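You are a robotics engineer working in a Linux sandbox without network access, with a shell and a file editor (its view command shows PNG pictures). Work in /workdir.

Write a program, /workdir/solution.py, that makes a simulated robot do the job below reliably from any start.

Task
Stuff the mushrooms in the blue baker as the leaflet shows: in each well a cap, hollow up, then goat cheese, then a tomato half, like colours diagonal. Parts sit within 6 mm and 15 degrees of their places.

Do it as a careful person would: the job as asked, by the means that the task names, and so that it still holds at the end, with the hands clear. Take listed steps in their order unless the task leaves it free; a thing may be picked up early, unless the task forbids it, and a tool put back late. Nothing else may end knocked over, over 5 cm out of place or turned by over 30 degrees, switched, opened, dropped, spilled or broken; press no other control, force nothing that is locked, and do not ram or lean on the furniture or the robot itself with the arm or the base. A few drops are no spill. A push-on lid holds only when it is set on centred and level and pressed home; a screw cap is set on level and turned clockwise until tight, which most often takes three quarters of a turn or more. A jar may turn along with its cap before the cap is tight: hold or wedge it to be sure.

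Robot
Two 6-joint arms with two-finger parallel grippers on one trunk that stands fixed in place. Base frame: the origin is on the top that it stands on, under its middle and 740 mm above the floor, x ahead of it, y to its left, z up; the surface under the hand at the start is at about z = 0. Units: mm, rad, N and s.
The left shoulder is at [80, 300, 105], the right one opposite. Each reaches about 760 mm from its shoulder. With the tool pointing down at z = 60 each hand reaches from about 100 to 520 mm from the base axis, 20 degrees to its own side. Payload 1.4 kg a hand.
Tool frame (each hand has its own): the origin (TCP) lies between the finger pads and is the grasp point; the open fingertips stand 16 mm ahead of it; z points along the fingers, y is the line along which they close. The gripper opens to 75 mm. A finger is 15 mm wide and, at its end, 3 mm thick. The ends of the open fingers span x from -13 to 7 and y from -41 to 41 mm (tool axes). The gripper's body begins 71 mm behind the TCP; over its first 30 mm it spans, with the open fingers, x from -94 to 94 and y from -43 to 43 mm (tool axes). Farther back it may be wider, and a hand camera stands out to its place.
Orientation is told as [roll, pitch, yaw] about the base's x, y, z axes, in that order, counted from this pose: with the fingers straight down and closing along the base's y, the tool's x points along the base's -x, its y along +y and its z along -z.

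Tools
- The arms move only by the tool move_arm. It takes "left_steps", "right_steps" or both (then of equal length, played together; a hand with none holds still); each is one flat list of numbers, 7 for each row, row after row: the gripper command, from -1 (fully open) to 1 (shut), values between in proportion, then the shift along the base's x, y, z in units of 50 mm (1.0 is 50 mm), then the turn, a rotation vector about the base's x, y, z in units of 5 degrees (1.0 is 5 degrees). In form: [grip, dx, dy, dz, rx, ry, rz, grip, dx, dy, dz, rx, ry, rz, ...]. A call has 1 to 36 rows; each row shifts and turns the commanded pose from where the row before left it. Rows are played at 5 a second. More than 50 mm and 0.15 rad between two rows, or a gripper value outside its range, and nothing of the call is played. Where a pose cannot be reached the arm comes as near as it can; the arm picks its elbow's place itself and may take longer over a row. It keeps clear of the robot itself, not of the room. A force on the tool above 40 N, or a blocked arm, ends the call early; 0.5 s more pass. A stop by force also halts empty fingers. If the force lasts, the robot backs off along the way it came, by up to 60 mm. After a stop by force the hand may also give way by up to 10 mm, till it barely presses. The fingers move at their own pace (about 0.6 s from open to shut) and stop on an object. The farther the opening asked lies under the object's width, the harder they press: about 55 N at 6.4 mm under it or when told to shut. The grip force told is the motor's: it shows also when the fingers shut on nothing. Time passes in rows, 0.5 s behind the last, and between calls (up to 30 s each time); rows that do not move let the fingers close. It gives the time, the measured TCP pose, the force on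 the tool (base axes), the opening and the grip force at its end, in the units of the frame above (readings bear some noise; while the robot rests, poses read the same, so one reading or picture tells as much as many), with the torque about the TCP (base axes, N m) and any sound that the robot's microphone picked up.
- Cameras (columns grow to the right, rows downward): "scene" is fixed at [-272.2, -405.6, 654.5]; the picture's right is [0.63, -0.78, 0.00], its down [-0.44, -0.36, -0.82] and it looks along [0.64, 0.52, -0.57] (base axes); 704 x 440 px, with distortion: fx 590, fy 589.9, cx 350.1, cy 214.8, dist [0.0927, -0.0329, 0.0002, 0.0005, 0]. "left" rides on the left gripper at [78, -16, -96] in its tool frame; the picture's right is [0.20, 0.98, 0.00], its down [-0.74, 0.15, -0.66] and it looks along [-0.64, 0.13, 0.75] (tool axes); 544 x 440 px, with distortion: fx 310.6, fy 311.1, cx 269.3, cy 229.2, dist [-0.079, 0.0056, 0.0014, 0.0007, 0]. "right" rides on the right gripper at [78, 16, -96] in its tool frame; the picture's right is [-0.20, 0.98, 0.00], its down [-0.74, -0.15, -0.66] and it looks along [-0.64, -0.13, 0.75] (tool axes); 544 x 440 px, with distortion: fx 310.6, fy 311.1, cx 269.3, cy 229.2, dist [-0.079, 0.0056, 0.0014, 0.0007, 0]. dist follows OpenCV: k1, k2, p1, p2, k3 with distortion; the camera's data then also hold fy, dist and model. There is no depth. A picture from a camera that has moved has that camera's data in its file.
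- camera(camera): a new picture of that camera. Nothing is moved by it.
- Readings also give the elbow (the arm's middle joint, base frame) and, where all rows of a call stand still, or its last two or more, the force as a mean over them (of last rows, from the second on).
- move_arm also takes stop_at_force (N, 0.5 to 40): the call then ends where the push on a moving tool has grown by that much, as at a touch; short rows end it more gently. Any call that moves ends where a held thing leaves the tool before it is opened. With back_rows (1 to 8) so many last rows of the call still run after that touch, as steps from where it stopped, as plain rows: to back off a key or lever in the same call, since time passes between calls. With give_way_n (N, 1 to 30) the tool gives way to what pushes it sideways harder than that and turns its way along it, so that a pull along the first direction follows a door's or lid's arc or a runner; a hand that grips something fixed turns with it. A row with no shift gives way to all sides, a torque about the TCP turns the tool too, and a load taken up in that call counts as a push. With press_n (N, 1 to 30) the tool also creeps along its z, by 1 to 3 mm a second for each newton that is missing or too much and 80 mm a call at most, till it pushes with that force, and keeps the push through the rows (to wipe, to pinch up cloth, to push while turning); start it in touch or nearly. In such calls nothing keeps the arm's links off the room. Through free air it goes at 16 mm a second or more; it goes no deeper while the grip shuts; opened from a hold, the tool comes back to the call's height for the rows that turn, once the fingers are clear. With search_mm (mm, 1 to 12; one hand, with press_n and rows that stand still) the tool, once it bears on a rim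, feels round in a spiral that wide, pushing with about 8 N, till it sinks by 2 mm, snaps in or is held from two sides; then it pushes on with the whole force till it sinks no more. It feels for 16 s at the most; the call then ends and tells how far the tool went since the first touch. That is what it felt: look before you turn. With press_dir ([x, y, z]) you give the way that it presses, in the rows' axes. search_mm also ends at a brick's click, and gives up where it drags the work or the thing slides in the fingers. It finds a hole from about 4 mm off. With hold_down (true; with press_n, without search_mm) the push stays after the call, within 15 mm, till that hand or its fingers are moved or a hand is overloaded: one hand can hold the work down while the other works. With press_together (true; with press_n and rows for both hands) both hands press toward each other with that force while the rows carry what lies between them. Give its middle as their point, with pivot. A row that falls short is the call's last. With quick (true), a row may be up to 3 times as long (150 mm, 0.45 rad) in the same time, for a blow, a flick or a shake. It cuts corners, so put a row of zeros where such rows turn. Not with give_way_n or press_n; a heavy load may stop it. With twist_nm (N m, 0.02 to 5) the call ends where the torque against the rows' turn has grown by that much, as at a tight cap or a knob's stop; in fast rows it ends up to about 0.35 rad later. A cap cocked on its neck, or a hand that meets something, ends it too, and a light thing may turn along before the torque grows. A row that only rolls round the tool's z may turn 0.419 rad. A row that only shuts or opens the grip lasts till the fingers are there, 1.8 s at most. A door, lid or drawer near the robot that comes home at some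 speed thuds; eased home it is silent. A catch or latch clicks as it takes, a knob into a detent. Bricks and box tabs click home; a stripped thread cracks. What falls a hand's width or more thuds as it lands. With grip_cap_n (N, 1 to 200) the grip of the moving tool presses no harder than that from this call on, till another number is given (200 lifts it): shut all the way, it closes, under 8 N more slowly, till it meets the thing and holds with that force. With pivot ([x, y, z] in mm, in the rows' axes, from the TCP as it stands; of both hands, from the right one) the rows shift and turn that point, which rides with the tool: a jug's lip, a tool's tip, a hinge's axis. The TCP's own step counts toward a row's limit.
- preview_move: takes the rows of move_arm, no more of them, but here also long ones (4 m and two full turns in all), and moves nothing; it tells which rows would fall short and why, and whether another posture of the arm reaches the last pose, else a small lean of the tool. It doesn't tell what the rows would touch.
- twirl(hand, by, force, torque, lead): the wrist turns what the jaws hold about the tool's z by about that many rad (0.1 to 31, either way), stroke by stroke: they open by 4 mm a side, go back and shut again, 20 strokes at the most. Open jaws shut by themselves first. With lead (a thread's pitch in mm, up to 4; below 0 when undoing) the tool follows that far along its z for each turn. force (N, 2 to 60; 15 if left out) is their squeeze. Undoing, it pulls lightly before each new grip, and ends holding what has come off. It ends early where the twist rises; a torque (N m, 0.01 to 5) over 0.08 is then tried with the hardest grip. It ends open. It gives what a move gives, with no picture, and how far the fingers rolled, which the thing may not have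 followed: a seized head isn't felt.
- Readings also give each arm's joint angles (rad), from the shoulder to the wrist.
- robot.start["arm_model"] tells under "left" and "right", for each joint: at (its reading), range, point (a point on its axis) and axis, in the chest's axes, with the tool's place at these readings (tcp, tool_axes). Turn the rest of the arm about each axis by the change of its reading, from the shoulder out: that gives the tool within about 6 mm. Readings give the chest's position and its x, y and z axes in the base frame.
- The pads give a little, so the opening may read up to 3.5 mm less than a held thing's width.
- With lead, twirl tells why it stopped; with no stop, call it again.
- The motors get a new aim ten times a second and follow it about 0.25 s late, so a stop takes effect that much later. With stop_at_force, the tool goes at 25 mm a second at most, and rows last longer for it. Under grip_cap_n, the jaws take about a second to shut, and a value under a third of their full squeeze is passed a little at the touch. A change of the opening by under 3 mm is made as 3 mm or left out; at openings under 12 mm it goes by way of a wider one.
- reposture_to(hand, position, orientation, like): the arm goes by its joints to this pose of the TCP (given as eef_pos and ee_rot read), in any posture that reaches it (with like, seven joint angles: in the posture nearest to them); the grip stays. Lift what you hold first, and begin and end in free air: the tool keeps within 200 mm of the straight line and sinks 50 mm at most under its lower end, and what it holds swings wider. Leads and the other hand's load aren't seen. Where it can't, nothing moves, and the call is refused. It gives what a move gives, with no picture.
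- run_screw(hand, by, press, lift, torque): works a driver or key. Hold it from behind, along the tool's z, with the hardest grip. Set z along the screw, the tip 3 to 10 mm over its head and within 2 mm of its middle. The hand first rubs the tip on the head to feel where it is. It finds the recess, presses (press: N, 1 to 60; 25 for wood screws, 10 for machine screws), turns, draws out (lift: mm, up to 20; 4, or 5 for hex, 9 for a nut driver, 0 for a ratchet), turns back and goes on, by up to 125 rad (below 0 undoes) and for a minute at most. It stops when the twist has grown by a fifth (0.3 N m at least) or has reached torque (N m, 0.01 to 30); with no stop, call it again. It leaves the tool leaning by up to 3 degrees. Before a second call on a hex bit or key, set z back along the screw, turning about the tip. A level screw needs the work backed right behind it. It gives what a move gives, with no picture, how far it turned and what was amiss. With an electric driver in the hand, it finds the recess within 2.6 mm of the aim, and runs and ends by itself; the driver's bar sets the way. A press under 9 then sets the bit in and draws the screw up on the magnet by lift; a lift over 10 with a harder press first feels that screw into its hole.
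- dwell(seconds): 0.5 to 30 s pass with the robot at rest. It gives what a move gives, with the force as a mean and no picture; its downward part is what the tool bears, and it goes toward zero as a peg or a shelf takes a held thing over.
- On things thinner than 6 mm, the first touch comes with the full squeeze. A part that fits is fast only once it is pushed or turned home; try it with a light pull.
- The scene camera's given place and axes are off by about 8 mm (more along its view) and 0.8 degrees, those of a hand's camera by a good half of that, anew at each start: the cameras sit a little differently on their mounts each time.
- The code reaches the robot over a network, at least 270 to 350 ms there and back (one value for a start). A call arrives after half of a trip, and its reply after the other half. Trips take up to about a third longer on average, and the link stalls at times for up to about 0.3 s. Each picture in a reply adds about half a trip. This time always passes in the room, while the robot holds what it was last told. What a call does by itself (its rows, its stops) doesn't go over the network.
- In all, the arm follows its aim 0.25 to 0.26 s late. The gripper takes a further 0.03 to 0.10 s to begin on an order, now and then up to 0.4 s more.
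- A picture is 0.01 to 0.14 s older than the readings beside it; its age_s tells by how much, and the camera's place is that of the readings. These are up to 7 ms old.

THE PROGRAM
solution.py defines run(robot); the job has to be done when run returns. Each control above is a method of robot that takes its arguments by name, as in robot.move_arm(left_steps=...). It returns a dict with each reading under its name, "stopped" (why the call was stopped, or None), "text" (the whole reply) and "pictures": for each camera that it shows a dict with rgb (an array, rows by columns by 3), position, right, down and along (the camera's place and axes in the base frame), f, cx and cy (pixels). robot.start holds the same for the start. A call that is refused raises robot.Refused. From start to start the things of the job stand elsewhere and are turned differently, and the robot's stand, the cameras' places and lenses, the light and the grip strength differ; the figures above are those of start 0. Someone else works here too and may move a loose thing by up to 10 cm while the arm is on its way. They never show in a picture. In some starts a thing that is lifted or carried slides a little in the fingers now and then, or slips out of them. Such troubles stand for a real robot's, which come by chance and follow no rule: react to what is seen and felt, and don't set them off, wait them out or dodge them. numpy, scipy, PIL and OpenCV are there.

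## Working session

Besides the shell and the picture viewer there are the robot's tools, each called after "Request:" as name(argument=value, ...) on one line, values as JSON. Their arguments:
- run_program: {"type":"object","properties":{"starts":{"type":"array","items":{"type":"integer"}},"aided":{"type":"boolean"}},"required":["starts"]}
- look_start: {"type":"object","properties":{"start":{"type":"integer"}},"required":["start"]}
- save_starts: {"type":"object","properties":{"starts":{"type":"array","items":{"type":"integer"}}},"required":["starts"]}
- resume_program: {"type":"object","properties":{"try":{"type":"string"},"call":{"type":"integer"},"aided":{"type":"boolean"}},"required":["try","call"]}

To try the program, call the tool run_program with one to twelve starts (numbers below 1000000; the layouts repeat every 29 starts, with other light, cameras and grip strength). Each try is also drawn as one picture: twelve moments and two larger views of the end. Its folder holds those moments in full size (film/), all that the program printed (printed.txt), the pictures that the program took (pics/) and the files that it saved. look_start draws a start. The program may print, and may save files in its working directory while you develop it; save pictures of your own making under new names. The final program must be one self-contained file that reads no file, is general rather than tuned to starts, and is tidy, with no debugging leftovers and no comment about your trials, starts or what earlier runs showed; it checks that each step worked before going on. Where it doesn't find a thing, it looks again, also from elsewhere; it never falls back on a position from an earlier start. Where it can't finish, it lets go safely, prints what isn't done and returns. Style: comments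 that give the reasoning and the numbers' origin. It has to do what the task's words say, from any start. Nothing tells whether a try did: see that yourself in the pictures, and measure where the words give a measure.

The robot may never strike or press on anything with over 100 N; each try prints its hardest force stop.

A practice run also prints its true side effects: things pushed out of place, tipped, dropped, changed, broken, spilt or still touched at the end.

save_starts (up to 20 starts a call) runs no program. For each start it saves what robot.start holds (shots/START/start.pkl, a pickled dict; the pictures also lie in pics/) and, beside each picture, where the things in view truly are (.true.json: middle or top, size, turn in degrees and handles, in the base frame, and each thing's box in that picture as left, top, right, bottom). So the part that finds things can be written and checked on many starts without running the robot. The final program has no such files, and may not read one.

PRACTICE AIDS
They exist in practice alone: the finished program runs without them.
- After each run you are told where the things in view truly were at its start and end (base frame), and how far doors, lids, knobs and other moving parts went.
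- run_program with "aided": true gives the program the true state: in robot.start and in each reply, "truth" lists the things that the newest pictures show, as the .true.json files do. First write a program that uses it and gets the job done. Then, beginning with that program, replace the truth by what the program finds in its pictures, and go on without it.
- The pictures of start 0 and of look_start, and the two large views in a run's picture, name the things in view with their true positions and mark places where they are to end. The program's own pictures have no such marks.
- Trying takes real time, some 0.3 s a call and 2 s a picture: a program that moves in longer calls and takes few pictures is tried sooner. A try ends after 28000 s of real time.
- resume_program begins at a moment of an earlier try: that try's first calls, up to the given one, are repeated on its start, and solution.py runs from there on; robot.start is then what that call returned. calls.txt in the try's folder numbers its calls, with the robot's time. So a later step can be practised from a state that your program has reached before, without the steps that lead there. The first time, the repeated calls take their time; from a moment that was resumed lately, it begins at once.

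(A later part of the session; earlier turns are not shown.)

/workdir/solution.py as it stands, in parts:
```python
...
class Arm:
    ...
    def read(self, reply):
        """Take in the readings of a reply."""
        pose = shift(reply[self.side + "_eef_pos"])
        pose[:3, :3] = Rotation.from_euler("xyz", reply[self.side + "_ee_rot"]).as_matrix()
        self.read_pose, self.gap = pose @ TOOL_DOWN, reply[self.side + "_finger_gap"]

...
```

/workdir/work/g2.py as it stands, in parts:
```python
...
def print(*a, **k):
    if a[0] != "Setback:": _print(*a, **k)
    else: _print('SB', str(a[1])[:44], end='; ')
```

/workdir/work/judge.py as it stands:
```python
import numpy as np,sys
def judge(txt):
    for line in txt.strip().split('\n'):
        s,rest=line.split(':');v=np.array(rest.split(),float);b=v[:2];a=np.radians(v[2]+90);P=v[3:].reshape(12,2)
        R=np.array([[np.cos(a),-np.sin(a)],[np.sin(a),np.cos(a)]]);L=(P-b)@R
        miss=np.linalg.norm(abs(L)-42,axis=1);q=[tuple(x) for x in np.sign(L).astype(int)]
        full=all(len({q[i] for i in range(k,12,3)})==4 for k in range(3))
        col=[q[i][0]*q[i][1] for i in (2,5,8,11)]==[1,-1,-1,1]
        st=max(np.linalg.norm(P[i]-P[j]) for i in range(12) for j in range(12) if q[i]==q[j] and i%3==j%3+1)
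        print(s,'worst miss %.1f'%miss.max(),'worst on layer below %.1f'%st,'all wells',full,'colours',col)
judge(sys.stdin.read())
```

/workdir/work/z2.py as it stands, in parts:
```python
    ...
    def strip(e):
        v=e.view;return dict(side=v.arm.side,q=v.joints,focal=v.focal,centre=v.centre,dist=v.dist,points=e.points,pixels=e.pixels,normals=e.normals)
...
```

Request:
run_program(starts=[142,143,144,145,150,200005,310007,420011,530013,640017,750019,860023])

```text
start 142: the program ran to its end; ended at 829 s after 571 calls; force stops 0; side effects: none; picture: runs/036_start142/film.png
truly, at the start (base frame, mm): blue mushroom baker middle [361.0, 80.0, 8.0], turned -87.0 degrees; mushroom cap middle [458.0, 353.0, 12.0], turned 57.0 degrees; goat cheese round middle [299.0, -140.0, 17.0], turned -27.0 degrees; red tomato half middle [319.0, -206.0, 11.0], turned 152.0 degrees; mushroom cap middle [173.0, 331.0, 12.0], turned 133.0 degrees; goat cheese round middle [229.0, -120.0, 17.0], turned 87.0 degrees; yellow tomato half middle [57.0, -97.0, 11.0], turned -91.0 degrees; mushroom cap middle [283.0, 373.0, 24.0], turned 76.0 degrees; goat cheese round middle [248.0, -228.0, 10.0], turned 8.0 degrees; yellow tomato half middle [168.0, 103.0, 11.0], turned 173.0 degrees; mushroom cap middle [159.0, 201.0, 12.0], turned -86.0 degrees; goat cheese round middle [473.0, -181.0, 17.0], turned -160.0 degrees; red tomato half middle [379.0, -114.0, 18.0], turned 128.0 degrees; red probe lead middle [377.0, -309.0, 2.0]; small maple board middle [318.0, 295.0, 6.0], turned -91.0 degrees; yellow probe lead middle [377.0, -389.0, 2.0]
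truly, at the end (base frame, mm): blue mushroom baker middle [361.0, 80.0, 8.0], turned -87.0 degrees; mushroom cap middle [322.0, 36.0, 18.0], turned 30.0 degrees; goat cheese round middle [322.0, 35.0, 31.0], turned -47.0 degrees; red tomato half middle [401.0, 124.0, 52.0], turned -174.0 degrees; mushroom cap middle [405.0, 39.0, 18.0], turned 143.0 degrees; goat cheese round middle [318.0, 120.0, 31.0], turned 112.0 degrees; yellow tomato half middle [405.0, 39.0, 52.0], turned -14.0 degrees; mushroom cap middle [400.0, 123.0, 18.0], turned -176.0 degrees; goat cheese round middle [400.0, 123.0, 31.0], turned 55.0 degrees; yellow tomato half middle [318.0, 120.0, 52.0], turned -147.0 degrees; mushroom cap middle [317.0, 120.0, 18.0], turned -53.0 degrees; goat cheese round middle [407.0, 37.0, 31.0], turned -151.0 degrees; red tomato half middle [321.0, 35.0, 52.0], turned 131.0 degrees; red probe middle [247.0, -330.0, 6.0], turned 90.0 degrees; yellow plug middle [231.0, -370.0, 6.0], turned 90.0 degrees; yellow probe middle [247.0, -410.0, 6.0], turned 90.0 degrees
All four mushrooms are stuffed.

start 143: the program ran to its end; ended at 867 s after 580 calls; force stops 0; side effects: none; picture: runs/036_start143/film.png
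truly, at the start (base frame, mm): blue mushroom baker middle [362.0, 167.0, 8.0], turned -91.0 degrees; mushroom cap middle [394.0, 286.0, 18.0], turned 115.0 degrees; goat cheese round middle [227.0, -79.0, 17.0], turned 40.0 degrees; red tomato half middle [342.0, -128.0, 11.0], turned -180.0 degrees; mushroom cap middle [277.0, 313.0, 24.0], turned -4.0 degrees; yellow tomato half middle [210.0, 201.0, 11.0], turned 84.0 degrees; mushroom cap middle [168.0, 296.0, 12.0], turned 97.0 degrees; goat cheese round middle [560.0, -78.0, 10.0], turned 170.0 degrees; yellow tomato half middle [316.0, 33.0, 18.0], turned -114.0 degrees; mushroom cap middle [260.0, 525.0, 12.0], turned 152.0 degrees; red tomato half middle [448.0, -162.0, 11.0], turned 178.0 degrees; yellow probe lead middle [377.0, -289.0, 2.0]; red-tied lamb shank middle [393.0, -387.0, 32.0], turned 0.0 degrees; red probe lead middle [377.0, -209.0, 2.0]; small maple board middle [330.0, 388.0, 6.0], turned -90.0 degrees; yellow probe middle [247.0, -310.0, 6.0], turned 90.0 degrees
truly, at the end (base frame, mm): blue mushroom baker middle [362.0, 167.0, 8.0], turned -91.0 degrees; mushroom cap middle [321.0, 209.0, 18.0], turned 141.0 degrees; goat cheese round middle [321.0, 127.0, 31.0], turned 9.0 degrees; red tomato half middle [321.0, 124.0, 52.0], turned -142.0 degrees; mushroom cap middle [321.0, 125.0, 18.0], turned -59.0 degrees; goat cheese round middle [406.0, 208.0, 31.0], turned -137.0 degrees; yellow tomato half middle [405.0, 124.0, 52.0], turned 50.0 degrees; mushroom cap middle [405.0, 206.0, 18.0], turned 125.0 degrees; goat cheese round middle [322.0, 210.0, 31.0], turned -124.0 degrees; yellow tomato half middle [323.0, 211.0, 52.0], turned -85.0 degrees; mushroom cap middle [402.0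, 124.0, 18.0], turned -119.0 degrees; goat cheese round middle [404.0, 125.0, 31.0], turned 127.0 degrees; red tomato half middle [404.0, 209.0, 52.0], turned -124.0 degrees; yellow probe middle [247.0, -310.0, 6.0], turned 90.0 degrees; small maple board middle [330.0, 388.0, 6.0], turned -90.0 degrees; red-tied lamb shank middle [393.0, -387.0, 32.0], turned 0.0 degrees
Setback: the goat cheese wasn't seen where it lay
All four mushrooms are stuffed.

start 144: the program ran to its end; ended at 687 s after 473 calls; force stops 0; side effects: none; picture: runs/036_start144/film.png
truly, at the start (base frame, mm): blue mushroom baker middle [330.0, 80.0, 8.0], turned -90.0 degrees; mushroom cap middle [447.0, 171.0, 12.0], turned -150.0 degrees; goat cheese round middle [298.0, -243.0, 10.0], turned -111.0 degrees; red tomato half middle [251.0, -87.0, 18.0], turned 26.0 degrees; mushroom cap middle [177.0, 329.0, 12.0], turned 112.0 degrees; goat cheese round middle [353.0, -173.0, 17.0], turned 108.0 degrees; yellow tomato half middle [202.0, -94.0, 18.0], turned -4.0 degrees; mushroom cap middle [404.0, 315.0, 24.0], turned -50.0 degrees; goat cheese round middle [474.0, -216.0, 10.0], turned -176.0 degrees; yellow tomato half middle [61.0, -57.0, 11.0], turned 26.0 degrees; mushroom cap middle [200.0, 21.0, 12.0], turned 75.0 degrees; goat cheese round middle [143.0, 119.0, 10.0], turned 64.0 degrees; red tomato half middle [358.0, -60.0, 18.0], turned 82.0 degrees; red probe lead middle [377.0, -309.0, 2.0]; small maple board middle [330.0, 288.0, 6.0], turned -90.0 degrees; yellow probe lead middle [377.0, -389.0, 2.0]
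truly, at the end (base frame, mm): blue mushroom baker middle [330.0, 80.0, 8.0], turned -90.0 degrees; mushroom cap middle [371.0, 121.0, 18.0], turned -166.0 degrees; goat cheese round middle [374.0, 38.0, 31.0], turned -118.0 degrees; red tomato half middle [288.0, 37.0, 52.0], turned 48.0 degrees; mushroom cap middle [371.0, 37.0, 18.0], turned 119.0 degrees; goat cheese round middle [287.0, 37.0, 31.0], turned 123.0 degrees; yellow tomato half middle [287.0, 123.0, 52.0], turned 25.0 degrees; mushroom cap middle [288.0, 122.0, 18.0], turned -125.0 degrees; goat cheese round middle [371.0, 121.0, 31.0], turned -145.0 degrees; yellow tomato half middle [374.0, 38.0, 52.0], turned 4.0 degrees; mushroom cap middle [288.0, 36.0, 18.0], turned 105.0 degrees; goat cheese round middle [287.0, 123.0, 31.0], turned 108.0 degrees; red tomato half middle [371.0, 122.0, 52.0], turned 104.0 degrees; red probe middle [247.0, -330.0, 6.0], turned 90.0 degrees; yellow plug middle [231.0, -370.0, 6.0], turned 90.0 degrees; yellow probe middle [247.0, -410.0, 6.0], turned 90.0 degrees
All four mushrooms are stuffed.

start 145: the program ran to its end; ended at 706 s after 501 calls; force stops 0; side effects: none; picture: runs/036_start145/film.png
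truly, at the start (base frame, mm): blue mushroom baker middle [356.0, 181.0, 8.0], turned -87.0 degrees; mushroom cap middle [364.0, 439.0, 24.0], turned 50.0 degrees; goat cheese round middle [532.0, -106.0, 10.0], turned -98.0 degrees; red tomato half middle [448.0, -17.0, 18.0], turned -127.0 degrees; mushroom cap middle [261.0, 85.0, 14.0], turned -138.0 degrees; goat cheese round middle [107.0, 53.0, 10.0], turned -102.0 degrees; yellow tomato half middle [340.0, -43.0, 18.0], turned 143.0 degrees; mushroom cap middle [207.0, 387.0, 24.0], turned 135.0 degrees; goat cheese round middle [327.0, -147.0, 10.0], turned 169.0 degrees; yellow tomato half middle [196.0, -104.0, 11.0], turned 0.0 degrees; mushroom cap middle [398.0, 65.0, 16.0], turned 149.0 degrees; goat cheese round middle [121.0, 181.0, 10.0], turned 51.0 degrees; red tomato half middle [241.0, -133.0, 11.0], turned 82.0 degrees; yellow probe lead middle [377.0, -289.0, 2.0]; red-tied lamb shank middle [393.0, -387.0, 32.0], turned 0.0 degrees; red probe lead middle [377.0, -209.0, 2.0]
truly, at the end (base frame, mm): blue mushroom baker middle [356.0, 181.0, 8.0], turned -87.0 degrees; mushroom cap middle [315.0, 137.0, 18.0], turned 143.0 degrees; goat cheese round middle [310.0, 221.0, 31.0], turned 44.0 degrees; red tomato half middle [395.0, 226.0, 52.0], turned -94.0 degrees; mushroom cap middle [311.0, 220.0, 18.0], turned -107.0 degrees; goat cheese round middle [400.0, 141.0, 31.0], turned 5.0 degrees; yellow tomato half middle [401.0, 141.0, 52.0], turned 173.0 degrees; mushroom cap middle [394.0, 224.0, 18.0], turned 108.0 degrees; goat cheese round middle [395.0, 224.0, 31.0], turned -146.0 degrees; yellow tomato half middle [312.0, 222.0, 52.0], turned 41.0 degrees; mushroom cap middle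 [400.0, 140.0, 18.0], turned 142.0 degrees; goat cheese round middle [316.0, 137.0, 31.0], turned 45.0 degrees; red tomato half middle [315.0, 137.0, 52.0], turned 123.0 degrees; yellow probe middle [247.0, -310.0, 6.0], turned 90.0 degrees; small maple board middle [257.0, 421.0, 6.0], turned -82.0 degrees; yellow plug middle [231.0, -270.0, 6.0], turned 90.0 degrees
All four mushrooms are stuffed.

start 150: the program ran to its end; ended at 792 s after 513 calls; force stops 0; side effects: none; picture: runs/036_start150/film.png
truly, at the start (base frame, mm): blue mushroom baker middle [341.0, 69.0, 8.0], turned -94.0 degrees; mushroom cap middle [416.0, 456.0, 18.0], turned -106.0 degrees; goat cheese round middle [517.0, -208.0, 10.0], turned -33.0 degrees; red tomato half middle [139.0, 138.0, 11.0], turned 120.0 degrees; mushroom cap middle [273.0, 248.0, 24.0], turned 32.0 degrees; goat cheese round middle [395.0, -196.0, 14.0], turned -160.0 degrees; yellow tomato half middle [143.0, -205.0, 11.0], turned -62.0 degrees; mushroom cap middle [222.0, 364.0, 24.0], turned 35.0 degrees; goat cheese round middle [251.0, -236.0, 10.0], turned -63.0 degrees; yellow tomato half middle [106.0, -16.0, 11.0], turned -73.0 degrees; mushroom cap middle [174.0, 6.0, 12.0], turned 102.0 degrees; goat cheese round middle [247.0, -90.0, 17.0], turned -8.0 degrees; red tomato half middle [462.0, -91.0, 18.0], turned 30.0 degrees; red probe lead middle [377.0, -309.0, 2.0]; small maple board middle [332.0, 333.0, 6.0], turned -71.0 degrees; yellow probe lead middle [377.0, -389.0, 2.0]
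truly, at the end (base frame, mm): blue mushroom baker middle [341.0, 69.0, 8.0], turned -94.0 degrees; mushroom cap middle [380.0, 23.0, 18.0], turned 123.0 degrees; goat cheese round middle [386.0, 110.0, 31.0], turned 128.0 degrees; red tomato half middle [386.0, 109.0, 52.0], turned -169.0 degrees; mushroom cap middle [303.0, 115.0, 18.0], turned 28.0 degrees; goat cheese round middle [380.0, 26.0, 31.0], turned -155.0 degrees; yellow tomato half middle [380.0, 25.0, 52.0], turned -125.0 degrees; mushroom cap middle [387.0, 108.0, 18.0], turned 46.0 degrees; goat cheese round middle [303.0, 115.0, 31.0], turned -44.0 degrees; yellow tomato half middle [302.0, 114.0, 52.0], turned -24.0 degrees; mushroom cap middle [296.0, 28.0, 18.0], turned 128.0 degrees; goat cheese round middle [297.0, 30.0, 31.0], turned 10.0 degrees; red tomato half middle [297.0, 31.0, 52.0], turned 56.0 degrees; red probe middle [247.0, -330.0, 6.0], turned 90.0 degrees; yellow plug middle [231.0, -370.0, 6.0], turned 90.0 degrees; yellow probe middle [247.0, -410.0, 6.0], turned 90.0 degrees
Setback: the mushroom cap wasn't seen where it lay
Setback: the mushroom cap wasn't seen where it lay
All four mushrooms are stuffed.

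start 200005: the program ran to its end; ended at 826 s after 561 calls; force stops 0; side effects: none; picture: runs/036_start200005/film.png
truly, at the start (base frame, mm): blue mushroom baker middle [325.0, 176.0, 8.0], turned -89.0 degrees; mushroom cap middle [220.0, 268.0, 15.0], turned 165.0 degrees; goat cheese round middle [112.0, -130.0, 10.0], turned 159.0 degrees; red tomato half middle [459.0, -40.0, 18.0], turned 161.0 degrees; mushroom cap middle [442.0, 357.0, 18.0], turned 23.0 degrees; goat cheese round middle [578.0, -42.0, 10.0], turned -48.0 degrees; yellow tomato half middle [109.0, -2.0, 11.0], turned -102.0 degrees; mushroom cap middle [181.0, 489.0, 12.0], turned -75.0 degrees; goat cheese round middle [327.0, -82.0, 17.0], turned 27.0 degrees; yellow tomato half middle [373.0, -154.0, 11.0], turned 74.0 degrees; mushroom cap middle [200.0, 70.0, 16.0], turned 117.0 degrees; goat cheese round middle [489.0, -154.0, 10.0], turned 43.0 degrees; red tomato half middle [406.0, -73.0, 18.0], turned -110.0 degrees; yellow probe lead middle [377.0, -289.0, 2.0]; red-tied lamb shank middle [393.0, -387.0, 32.0], turned 0.0 degrees; red probe lead middle [377.0, -209.0, 2.0]
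truly, at the end (base frame, mm): blue mushroom baker middle [325.0, 176.0, 8.0], turned -89.0 degrees; mushroom cap middle [282.0, 217.0, 18.0], turned 173.0 degrees; goat cheese round middle [283.0, 216.0, 31.0], turned -170.0 degrees; red tomato half middle [282.0, 134.0, 52.0], turned -174.0 degrees; mushroom cap middle [283.0, 134.0, 18.0], turned -173.0 degrees; goat cheese round middle [283.0, 134.0, 31.0], turned -137.0 degrees; yellow tomato half middle [282.0, 216.0, 52.0], turned -40.0 degrees; mushroom cap middle [365.0, 219.0, 18.0], turned -14.0 degrees; goat cheese round middle [365.0, 135.0, 31.0], turned 50.0 degrees; yellow tomato half middle [366.0, 135.0, 52.0], turned 105.0 degrees; mushroom cap middle [367.0, 135.0, 18.0], turned 151.0 degrees; goat cheese round middle [365.0, 219.0, 31.0], turned 82.0 degrees; red tomato half middle [365.0, 219.0, 52.0], turned -80.0 degrees; yellow probe middle [247.0, -310.0, 6.0], turned 90.0 degrees; small maple board middle [306.0, 394.0, 6.0], turned -78.0 degrees; yellow plug middle [231.0, -270.0, 6.0], turned 90.0 degrees
Setback: the yellow tomato half wasn't seen where it lay
Setback: the yellow tomato half wasn't seen where it lay
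All four mushrooms are stuffed.

start 310007: the program ran to its end; ended at 829 s after 562 calls; force stops 0; side effects: none; picture: runs/036_start310007/film.png
truly, at the start (base frame, mm): blue mushroom baker middle [361.0, 80.0, 8.0], turned -87.0 degrees; mushroom cap middle [458.0, 353.0, 12.0], turned 57.0 degrees; goat cheese round middle [299.0, -140.0, 17.0], turned -27.0 degrees; red tomato half middle [319.0, -206.0, 11.0], turned 152.0 degrees; mushroom cap middle [173.0, 331.0, 12.0], turned 133.0 degrees; goat cheese round middle [229.0, -120.0, 17.0], turned 87.0 degrees; yellow tomato half middle [57.0, -97.0, 11.0], turned -91.0 degrees; mushroom cap middle [283.0, 373.0, 24.0], turned 76.0 degrees; goat cheese round middle [248.0, -228.0, 10.0], turned 8.0 degrees; yellow tomato half middle [168.0, 103.0, 11.0], turned 173.0 degrees; mushroom cap middle [159.0, 201.0, 12.0], turned -86.0 degrees; goat cheese round middle [473.0, -181.0, 17.0], turned -160.0 degrees; red tomato half middle [379.0, -114.0, 18.0], turned 128.0 degrees; red probe lead middle [377.0, -309.0, 2.0]; small maple board middle [318.0, 295.0, 6.0], turned -91.0 degrees; yellow probe lead middle [377.0, -389.0, 2.0]
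truly, at the end (base frame, mm): blue mushroom baker middle [361.0, 80.0, 8.0], turned -87.0 degrees; mushroom cap middle [399.0, 123.0, 18.0], turned 52.0 degrees; goat cheese round middle [320.0, 36.0, 31.0], turned -32.0 degrees; red tomato half middle [403.0, 123.0, 52.0], turned -137.0 degrees; mushroom cap middle [403.0, 39.0, 18.0], turned 140.0 degrees; goat cheese round middle [317.0, 120.0, 31.0], turned 52.0 degrees; yellow tomato half middle [316.0, 119.0, 52.0], turned -36.0 degrees; mushroom cap middle [320.0, 36.0, 18.0], turned -71.0 degrees; goat cheese round middle [401.0, 123.0, 31.0], turned 3.0 degrees; yellow tomato half middle [403.0, 39.0, 52.0], turned -132.0 degrees; mushroom cap middle [317.0, 119.0, 18.0], turned -53.0 degrees; goat cheese round middle [403.0, 39.0, 31.0], turned -127.0 degrees; red tomato half middle [320.0, 36.0, 52.0], turned 135.0 degrees; red probe middle [247.0, -330.0, 6.0], turned 90.0 degrees; yellow plug middle [231.0, -370.0, 6.0], turned 90.0 degrees; yellow probe middle [247.0, -410.0, 6.0], turned 90.0 degrees
Setback: the red tomato half wasn't seen where it lay
All four mushrooms are stuffed.

start 420011: the program ran to its end; ended at 797 s after 538 calls; force stops 0; side effects: none; picture: runs/036_start420011/film.png
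truly, at the start (base frame, mm): blue mushroom baker middle [331.0, 112.0, 8.0], turned -94.0 degrees; mushroom cap middle [417.0, 398.0, 24.0], turned 67.0 degrees; goat cheese round middle [84.0, -41.0, 10.0], turned -24.0 degrees; red tomato half middle [119.0, 64.0, 11.0], turned -41.0 degrees; mushroom cap middle [438.0, 201.0, 15.0], turned -65.0 degrees; goat cheese round middle [181.0, -240.0, 10.0], turned 126.0 degrees; yellow tomato half middle [238.0, -95.0, 18.0], turned 106.0 degrees; mushroom cap middle [289.0, 395.0, 24.0], turned 109.0 degrees; goat cheese round middle [447.0, -231.0, 10.0], turned 167.0 degrees; yellow tomato half middle [465.0, -166.0, 14.0], turned -151.0 degrees; mushroom cap middle [184.0, 326.0, 12.0], turned -172.0 degrees; goat cheese round middle [94.0, 121.0, 10.0], turned 140.0 degrees; red tomato half middle [139.0, -105.0, 11.0], turned -34.0 degrees; small maple board middle [345.0, 319.0, 6.0], turned -94.0 degrees; red probe lead middle [377.0, -309.0, 2.0]; yellow probe lead middle [377.0, -389.0, 2.0]
truly, at the end (base frame, mm): blue mushroom baker middle [331.0, 112.0, 8.0], turned -94.0 degrees; mushroom cap middle [370.0, 68.0, 18.0], turned -4.0 degrees; goat cheese round middle [377.0, 151.0, 31.0], turned 9.0 degrees; red tomato half middle [286.0, 72.0, 52.0], turned -16.0 degrees; mushroom cap middle [376.0, 151.0, 18.0], turned -84.0 degrees; goat cheese round middle [371.0, 68.0, 31.0], turned 91.0 degrees; yellow tomato half middle [370.0, 67.0, 52.0], turned 132.0 degrees; mushroom cap middle [293.0, 155.0, 18.0], turned -22.0 degrees; goat cheese round middle [286.0, 72.0, 31.0], turned -151.0 degrees; yellow tomato half middle [293.0, 156.0, 52.0], turned -80.0 degrees; mushroom cap middle [286.0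, 72.0, 18.0], turned -176.0 degrees; goat cheese round middle [293.0, 155.0, 31.0], turned -119.0 degrees; red tomato half middle [377.0, 150.0, 52.0], turned 22.0 degrees; yellow plug middle [231.0, -370.0, 6.0], turned 90.0 degrees; red probe middle [247.0, -330.0, 6.0], turned 90.0 degrees; yellow probe middle [247.0, -410.0, 6.0], turned 90.0 degrees
Setback: the goat cheese wasn't seen where it lay
Setback: the goat cheese wasn't seen where it lay
All four mushrooms are stuffed.

start 530013: the program ran to its end; ended at 683 s after 466 calls; force stops 0; side effects: none; picture: runs/036_start530013/film.png
truly, at the start (base frame, mm): blue mushroom baker middle [338.0, 182.0, 8.0], turned -90.0 degrees; mushroom cap middle [367.0, 469.0, 24.0], turned -26.0 degrees; goat cheese round middle [194.0, 156.0, 10.0], turned 7.0 degrees; red tomato half middle [293.0, -155.0, 11.0], turned -21.0 degrees; mushroom cap middle [456.0, 228.0, 17.0], turned -83.0 degrees; goat cheese round middle [226.0, -42.0, 17.0], turned -89.0 degrees; yellow tomato half middle [79.0, 72.0, 11.0], turned 126.0 degrees; mushroom cap middle [250.0, 519.0, 12.0], turned 82.0 degrees; goat cheese round middle [309.0, 44.0, 17.0], turned 143.0 degrees; yellow tomato half middle [190.0, 19.0, 15.0], turned 38.0 degrees; mushroom cap middle [182.0, 375.0, 12.0], turned -117.0 degrees; goat cheese round middle [408.0, 22.0, 17.0], turned -154.0 degrees; red tomato half middle [126.0, 193.0, 11.0], turned 47.0 degrees; yellow probe lead middle [377.0, -289.0, 2.0]; red-tied lamb shank middle [393.0, -387.0, 32.0], turned 0.0 degrees; red probe lead middle [377.0, -209.0, 2.0]
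truly, at the end (base frame, mm): blue mushroom baker middle [338.0, 182.0, 8.0], turned -90.0 degrees; mushroom cap middle [296.0, 139.0, 18.0], turned -85.0 degrees; goat cheese round middle [295.0, 224.0, 31.0], turned 8.0 degrees; red tomato half middle [378.0, 225.0, 52.0], turned 24.0 degrees; mushroom cap middle [380.0, 141.0, 18.0], turned -101.0 degrees; goat cheese round middle [379.0, 227.0, 31.0], turned -37.0 degrees; yellow tomato half middle [295.0, 224.0, 52.0], turned -129.0 degrees; mushroom cap middle [380.0, 225.0, 18.0], turned 29.0 degrees; goat cheese round middle [297.0, 140.0, 31.0], turned 159.0 degrees; yellow tomato half middle [381.0, 141.0, 52.0], turned 83.0 degrees; mushroom cap middle [296.0, 223.0, 18.0], turned 153.0 degrees; goat cheese round middle [380.0, 142.0, 31.0], turned -139.0 degrees; red tomato half middle [296.0, 140.0, 52.0], turned 114.0 degrees; yellow probe middle [247.0, -310.0, 6.0], turned 90.0 degrees; small maple board middle [325.0, 385.0, 6.0], turned -89.0 degrees; yellow plug middle [231.0, -270.0, 6.0], turned 90.0 degrees
All four mushrooms are stuffed.

start 640017: the program ran to its end; ended at 692 s after 467 calls; force stops 0; side effects: none; picture: runs/036_start640017/film.png
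truly, at the start (base frame, mm): blue mushroom baker middle [330.0, 80.0, 8.0], turned -90.0 degrees; mushroom cap middle [419.0, 393.0, 12.0], turned 132.0 degrees; goat cheese round middle [306.0, -141.0, 17.0], turned 38.0 degrees; red tomato half middle [181.0, -75.0, 14.0], turned -162.0 degrees; mushroom cap middle [289.0, 289.0, 24.0], turned 0.0 degrees; goat cheese round middle [335.0, -46.0, 17.0], turned -76.0 degrees; yellow tomato half middle [459.0, -46.0, 18.0], turned 106.0 degrees; mushroom cap middle [235.0, 382.0, 12.0], turned 18.0 degrees; goat cheese round middle [341.0, -251.0, 10.0], turned 97.0 degrees; yellow tomato half middle [186.0, -244.0, 11.0], turned -57.0 degrees; mushroom cap middle [160.0, 214.0, 12.0], turned 174.0 degrees; goat cheese round middle [179.0, 50.0, 10.0], turned 128.0 degrees; red tomato half middle [111.0, 89.0, 11.0], turned -10.0 degrees; small maple board middle [361.0, 282.0, 6.0], turned -96.0 degrees; red probe lead middle [377.0, -309.0, 2.0]; yellow probe lead middle [377.0, -389.0, 2.0]
truly, at the end (base frame, mm): blue mushroom baker middle [330.0, 80.0, 8.0], turned -90.0 degrees; mushroom cap middle [288.0, 37.0, 18.0], turned 79.0 degrees; goat cheese round middle [372.0, 122.0, 31.0], turned 83.0 degrees; red tomato half middle [288.0, 38.0, 52.0], turned -154.0 degrees; mushroom cap middle [288.0, 122.0, 18.0], turned 0.0 degrees; goat cheese round middle [373.0, 38.0, 31.0], turned -68.0 degrees; yellow tomato half middle [373.0, 38.0, 52.0], turned 113.0 degrees; mushroom cap middle [373.0, 38.0, 18.0], turned -132.0 degrees; goat cheese round middle [288.0, 122.0, 31.0], turned 105.0 degrees; yellow tomato half middle [288.0, 123.0, 52.0], turned 154.0 degrees; mushroom cap middle [372.0, 122.0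, 18.0], turned -134.0 degrees; goat cheese round middle [288.0, 37.0, 31.0], turned 144.0 degrees; red tomato half middle [372.0, 123.0, 52.0], turned 117.0 degrees; red probe middle [247.0, -330.0, 6.0], turned 90.0 degrees; yellow plug middle [231.0, -370.0, 6.0], turned 90.0 degrees; yellow probe middle [247.0, -410.0, 6.0], turned 90.0 degrees
All four mushrooms are stuffed.

start 750019: the program ran to its end; ended at 742 s after 509 calls; force stops 0; side effects: none; picture: runs/036_start750019/film.png
truly, at the start (base frame, mm): blue mushroom baker middle [325.0, 176.0, 8.0], turned -89.0 degrees; mushroom cap middle [220.0, 268.0, 15.0], turned 165.0 degrees; goat cheese round middle [112.0, -130.0, 10.0], turned 159.0 degrees; red tomato half middle [459.0, -40.0, 18.0], turned 161.0 degrees; mushroom cap middle [442.0, 357.0, 18.0], turned 23.0 degrees; goat cheese round middle [578.0, -42.0, 10.0], turned -48.0 degrees; yellow tomato half middle [109.0, -2.0, 11.0], turned -102.0 degrees; mushroom cap middle [181.0, 489.0, 12.0], turned -75.0 degrees; goat cheese round middle [327.0, -82.0, 17.0], turned 27.0 degrees; yellow tomato half middle [373.0, -154.0, 11.0], turned 74.0 degrees; mushroom cap middle [200.0, 70.0, 16.0], turned 117.0 degrees; goat cheese round middle [489.0, -154.0, 10.0], turned 43.0 degrees; red tomato half middle [406.0, -73.0, 18.0], turned -110.0 degrees; yellow probe lead middle [377.0, -289.0, 2.0]; red-tied lamb shank middle [393.0, -387.0, 32.0], turned 0.0 degrees; red probe lead middle [377.0, -209.0, 2.0]
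truly, at the end (base frame, mm): blue mushroom baker middle [325.0, 176.0, 8.0], turned -89.0 degrees; mushroom cap middle [282.0, 217.0, 18.0], turned 171.0 degrees; goat cheese round middle [283.0, 216.0, 31.0], turned -140.0 degrees; red tomato half middle [284.0, 132.0, 52.0], turned -174.0 degrees; mushroom cap middle [369.0, 218.0, 18.0], turned -180.0 degrees; goat cheese round middle [285.0, 133.0, 31.0], turned -136.0 degrees; yellow tomato half middle [283.0, 217.0, 52.0], turned -41.0 degrees; mushroom cap middle [284.0, 133.0, 18.0], turned 150.0 degrees; goat cheese round middle [368.0, 134.0, 31.0], turned 58.0 degrees; yellow tomato half middle [368.0, 135.0, 52.0], turned -105.0 degrees; mushroom cap middle [368.0, 133.0, 18.0], turned 161.0 degrees; goat cheese round middle [368.0, 218.0, 31.0], turned 119.0 degrees; red tomato half middle [366.0, 218.0, 52.0], turned -80.0 degrees; yellow probe middle [247.0, -310.0, 6.0], turned 90.0 degrees; small maple board middle [306.0, 394.0, 6.0], turned -78.0 degrees; yellow plug middle [231.0, -270.0, 6.0], turned 90.0 degrees
All four mushrooms are stuffed.

start 860023: the program ran to its end; ended at 691 s after 461 calls; force stops 0; side effects: none; picture: runs/036_start860023/film.png
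truly, at the start (base frame, mm): blue mushroom baker middle [330.0, 80.0, 8.0], turned -90.0 degrees; mushroom cap middle [447.0, 171.0, 12.0], turned -150.0 degrees; goat cheese round middle [298.0, -243.0, 10.0], turned -111.0 degrees; red tomato half middle [251.0, -87.0, 18.0], turned 26.0 degrees; mushroom cap middle [177.0, 329.0, 12.0], turned 112.0 degrees; goat cheese round middle [353.0, -173.0, 17.0], turned 108.0 degrees; yellow tomato half middle [202.0, -94.0, 18.0], turned -4.0 degrees; mushroom cap middle [404.0, 315.0, 24.0], turned -50.0 degrees; goat cheese round middle [474.0, -216.0, 10.0], turned -176.0 degrees; yellow tomato half middle [61.0, -57.0, 11.0], turned 26.0 degrees; mushroom cap middle [200.0, 21.0, 12.0], turned 75.0 degrees; goat cheese round middle [143.0, 119.0, 10.0], turned 64.0 degrees; red tomato half middle [358.0, -60.0, 18.0], turned 82.0 degrees; red probe lead middle [377.0, -309.0, 2.0]; small maple board middle [330.0, 288.0, 6.0], turned -90.0 degrees; yellow probe lead middle [377.0, -389.0, 2.0]
truly, at the end (base frame, mm): blue mushroom baker middle [330.0, 80.0, 8.0], turned -90.0 degrees; mushroom cap middle [372.0, 121.0, 18.0], turned -166.0 degrees; goat cheese round middle [373.0, 121.0, 31.0], turned 69.0 degrees; red tomato half middle [288.0, 37.0, 52.0], turned 48.0 degrees; mushroom cap middle [374.0, 37.0, 18.0], turned 119.0 degrees; goat cheese round middle [289.0, 38.0, 31.0], turned 100.0 degrees; yellow tomato half middle [288.0, 122.0, 52.0], turned 25.0 degrees; mushroom cap middle [290.0, 121.0, 18.0], turned 112.0 degrees; goat cheese round middle [374.0, 37.0, 31.0], turned -130.0 degrees; yellow tomato half middle [373.0, 38.0, 52.0], turned 3.0 degrees; mushroom cap middle [288.0, 38.0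, 18.0], turned 92.0 degrees; goat cheese round middle [290.0, 121.0, 31.0], turned 108.0 degrees; red tomato half middle [372.0, 121.0, 52.0], turned 104.0 degrees; red probe middle [247.0, -330.0, 6.0], turned 90.0 degrees; yellow plug middle [231.0, -370.0, 6.0], turned 90.0 degrees; yellow probe middle [247.0, -410.0, 6.0], turned 90.0 degrees
Setback: the goat cheese wasn't seen where it lay
Setback: the goat cheese wasn't seen where it lay
All four mushrooms are stuffed.
```

```bash
cd /workdir/work; python3 judge.py <<'E'
142: 361 80 -87 322 36 322 35 401 124 405 39 318 120 405 39 400 123 400 123 318 120 317 120 407 37 321 35
143: 362 167 -91 321 209 321 127 321 124 321 125 406 208 405 124 405 206 322 210 323 211 402 124 404 125 404 209
144: 330 80 -90 371 121 374 38 288 37 371 37 287 37 287 123 288 122 371 121 374 38 288 36 287 123 371 122
145: 356 181 -87 315 137 310 221 395 226 311 220 400 141 401 141 394 224 395 224 312 222 400 140 316 137 315 137
150: 341 69 -94 380 23 386 110 386 109 303 115 380 26 380 25 387 108 303 115 302 114 296 28 297 30 297 31
200005: 325 176 -89 282 217 283 216 282 134 283 134 283 134 282 216 365 219 365 135 366 135 367 135 365 219 365 219
310007: 361 80 -87 399 123 320 36 403 123 403 39 317 120 316 119 320 36 401 123 403 39 317 119 403 39 320 36
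420011: 331 112 -94 370 68 377 151 286 72 376 151 371 68 370 67 293 155 286 72 293 156 286 72 293 155 377 150
530013: 338 182 -90 296 139 295 224 378 225 380 141 379 227 295 224 380 225 297 140 381 141 296 223 380 142 296 140
640017: 330 80 -90 288 37 372 122 288 38 288 122 373 38 373 38 373 38 288 122 288 123 372 122 288 37 372 123
750019: 325 176 -89 282 217 283 216 284 132 369 218 285 133 283 217 284 133 368 134 368 135 368 133 368 218 366 218
860023: 330 80 -90 372 121 373 121 288 37 374 37 289 38 288 122 290 121 374 37 373 38 288 38 290 121 372 121
E
cmp ../solution.py final_v2.py && echo same
cd ../runs; python3 - <<'E'
import glob,cv2,numpy as np
ims=[]
for d in sorted(glob.glob('036_*'))[:12]:
    f=sorted(glob.glob(d+'/pics/*_left.png'),key=lambda s:int(s.split('/')[-1].split('_')[0]))
    # last picture taken by the camera call = final inspection
    calls=open(d+'/calls.txt').read().strip().split('\n')
    ims.append((d,f[-1],[c for c in calls if 'camera' in c][-1][:60]))
for i in ims: print(i)
E
```

```text
142 worst miss 3.7 worst on layer below 2.8 all wells True colours True
143 worst miss 2.6 worst on layer below 3.0 all wells True colours True
144 worst miss 2.0 worst on layer below 3.2 all wells True colours True
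145 worst miss 2.1 worst on layer below 2.2 all wells True colours True
150 worst miss 2.0 worst on layer below 3.0 all wells True colours True
200005 worst miss 2.7 worst on layer below 2.0 all wells True colours True
310007 worst miss 2.5 worst on layer below 2.0 all wells True colours True
420011 worst miss 2.1 worst on layer below 1.4 all wells True colours True
530013 worst miss 3.2 worst on layer below 2.2 all wells True colours True
640017 worst miss 1.0 worst on layer below 1.0 all wells True colours True
750019 worst miss 2.8 worst on layer below 2.0 all wells True colours True
860023 worst miss 2.2 worst on layer below 2.2 all wells True colours True
same
('036_start142', '036_start142/pics/620_left.png', '570 824.8 s camera')
('036_start143', '036_start143/pics/628_left.png', '579 862.0 s camera')
('036_start144', '036_start144/pics/518_left.png', '472 680.8 s camera')
('036_start145', '036_start145/pics/546_left.png', '500 699.7 s camera')
('036_start150', '036_start150/pics/560_left.png', '512 785.2 s camera')
('036_start200005', '036_start200005/pics/609_left.png', '560 821.7 s camera')
('036_start310007', '036_start310007/pics/611_left.png', '561 824.9 s camera')
('036_start420011', '036_start420011/pics/585_left.png', '537 793.0 s camera')
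('036_start530013', '036_start530013/pics/511_left.png', '465 678.7 s camera')
('036_start640017', '036_start640017/pics/513_left.png', '466 684.7 s camera')
('036_start750019', '036_start750019/pics/556_left.png', '508 735.6 s camera')
('036_start860023', '036_start860023/pics/506_left.png', '460 684.2 s camera')
```

```bash
cd /workdir/runs; python3 - <<'E'
import glob,cv2,numpy as np,os
ims=[]
for d in sorted(glob.glob('036_*')):
    f=sorted(glob.glob(d+'/pics/*_left.png'),key=lambda s:int(s.split('/')[-1].split('_')[0]))
    best=None
    for p in f[::-1][:2]:
        im=cv2.imread(p);g=im.astype(int);blue=((g[...,0]-g[...,2])>30)[:335].sum()
        if best is None or blue>best[0]: best=(blue,im)
    im=best[1][:300,100:450].copy();cv2.putText(im,d[4:],(4,16),0,.5,(0,255,0),1);ims.append(im)
cv2.imwrite('../work/s.png',np.vstack([np.hstack(ims[i:i+4]) for i in (0,4,8)]))
E
```

```text
(no output)
```

View /workdir/work/s.png

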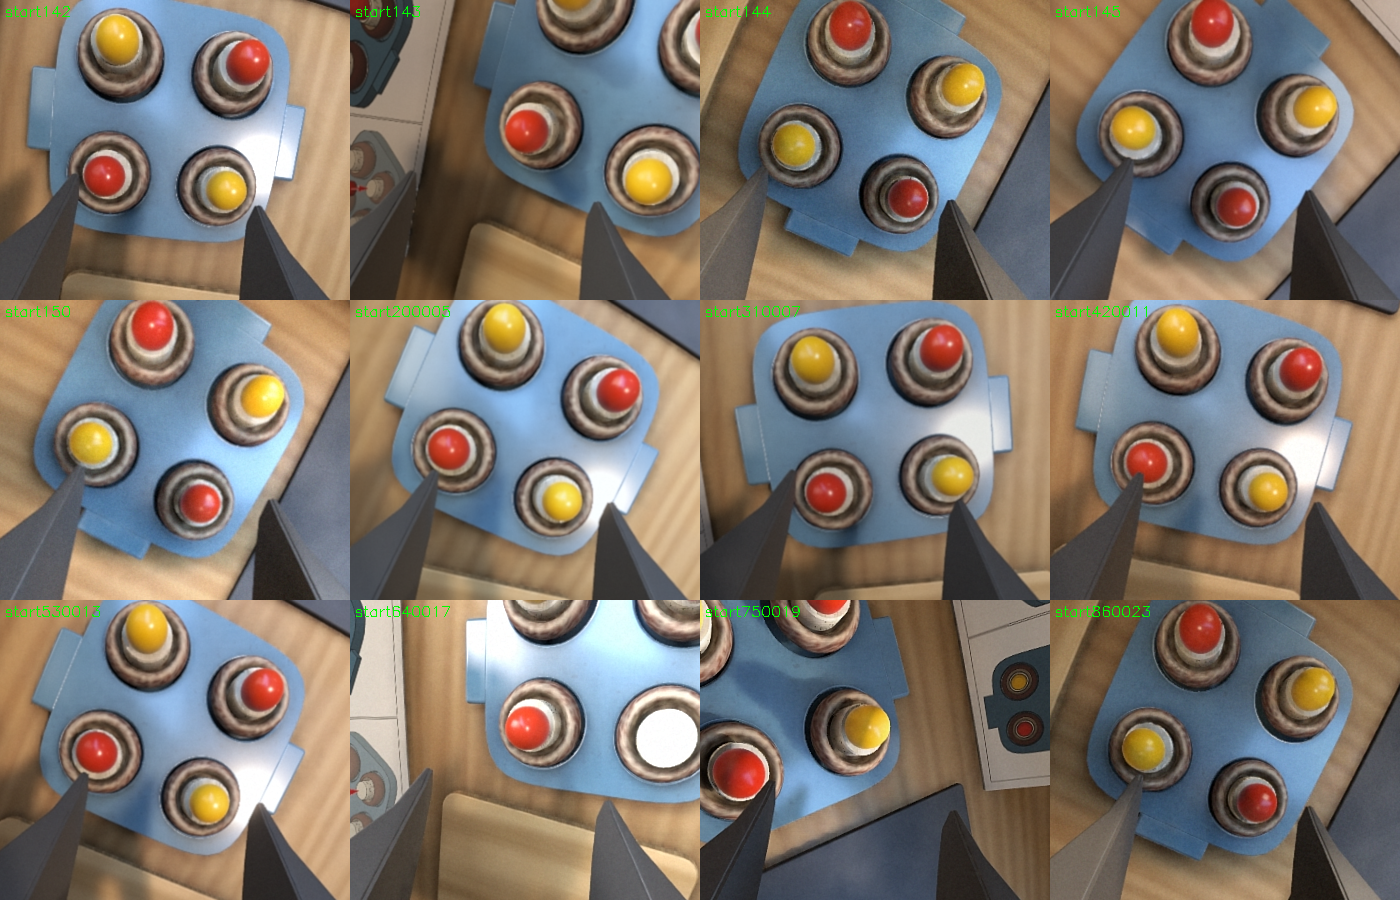

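```bash
cd /workdir; ls runs/036_start640017/pics/*_left.png | sort -t/ -k4 -n | tail -2; python3 - <<'E'
import ast,re
s=open('solution.py').read();t=ast.parse(s)
print('lines',s.count('\n'),'longest',max(map(len,s.split('\n'))))
print('file use:',re.findall(r'\bopen\(|pickle|np\.load|imread|imwrite|"truth"',s))
defs={n.name for n in ast.walk(t) if isinstance(n,(ast.FunctionDef,ast.ClassDef))}|{x.id for n in t.body if isinstance(n,ast.Assign) for g in n.targets for x in ast.walk(g) if isinstance(x,ast.Name)}
print('unused:',[d for d in defs if not d.startswith('__') and len(re.findall(r'\b'+d+r'\b',s))<2])
print([l.strip() for l in s.split('\n') if 'print(' in l])
E
cmp solution.py runs/036_start860023/solution.py && echo "same as tested"
```

```text
runs/036_start640017/pics/472_left.png
runs/036_start640017/pics/513_left.png
lines 1891 longest 100
file use: []
unused: ['run']
['print("Setback:", setback)', 'print("All four mushrooms are stuffed." if done else f"Not done: {job.table.lacking()}.")']
same as tested
```

View /workdir/runs/036_start640017/pics/513_left.png

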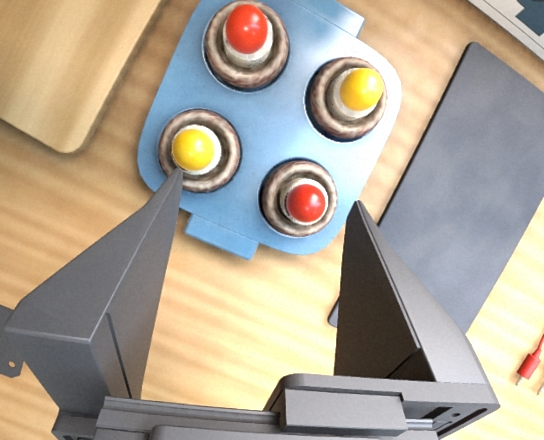

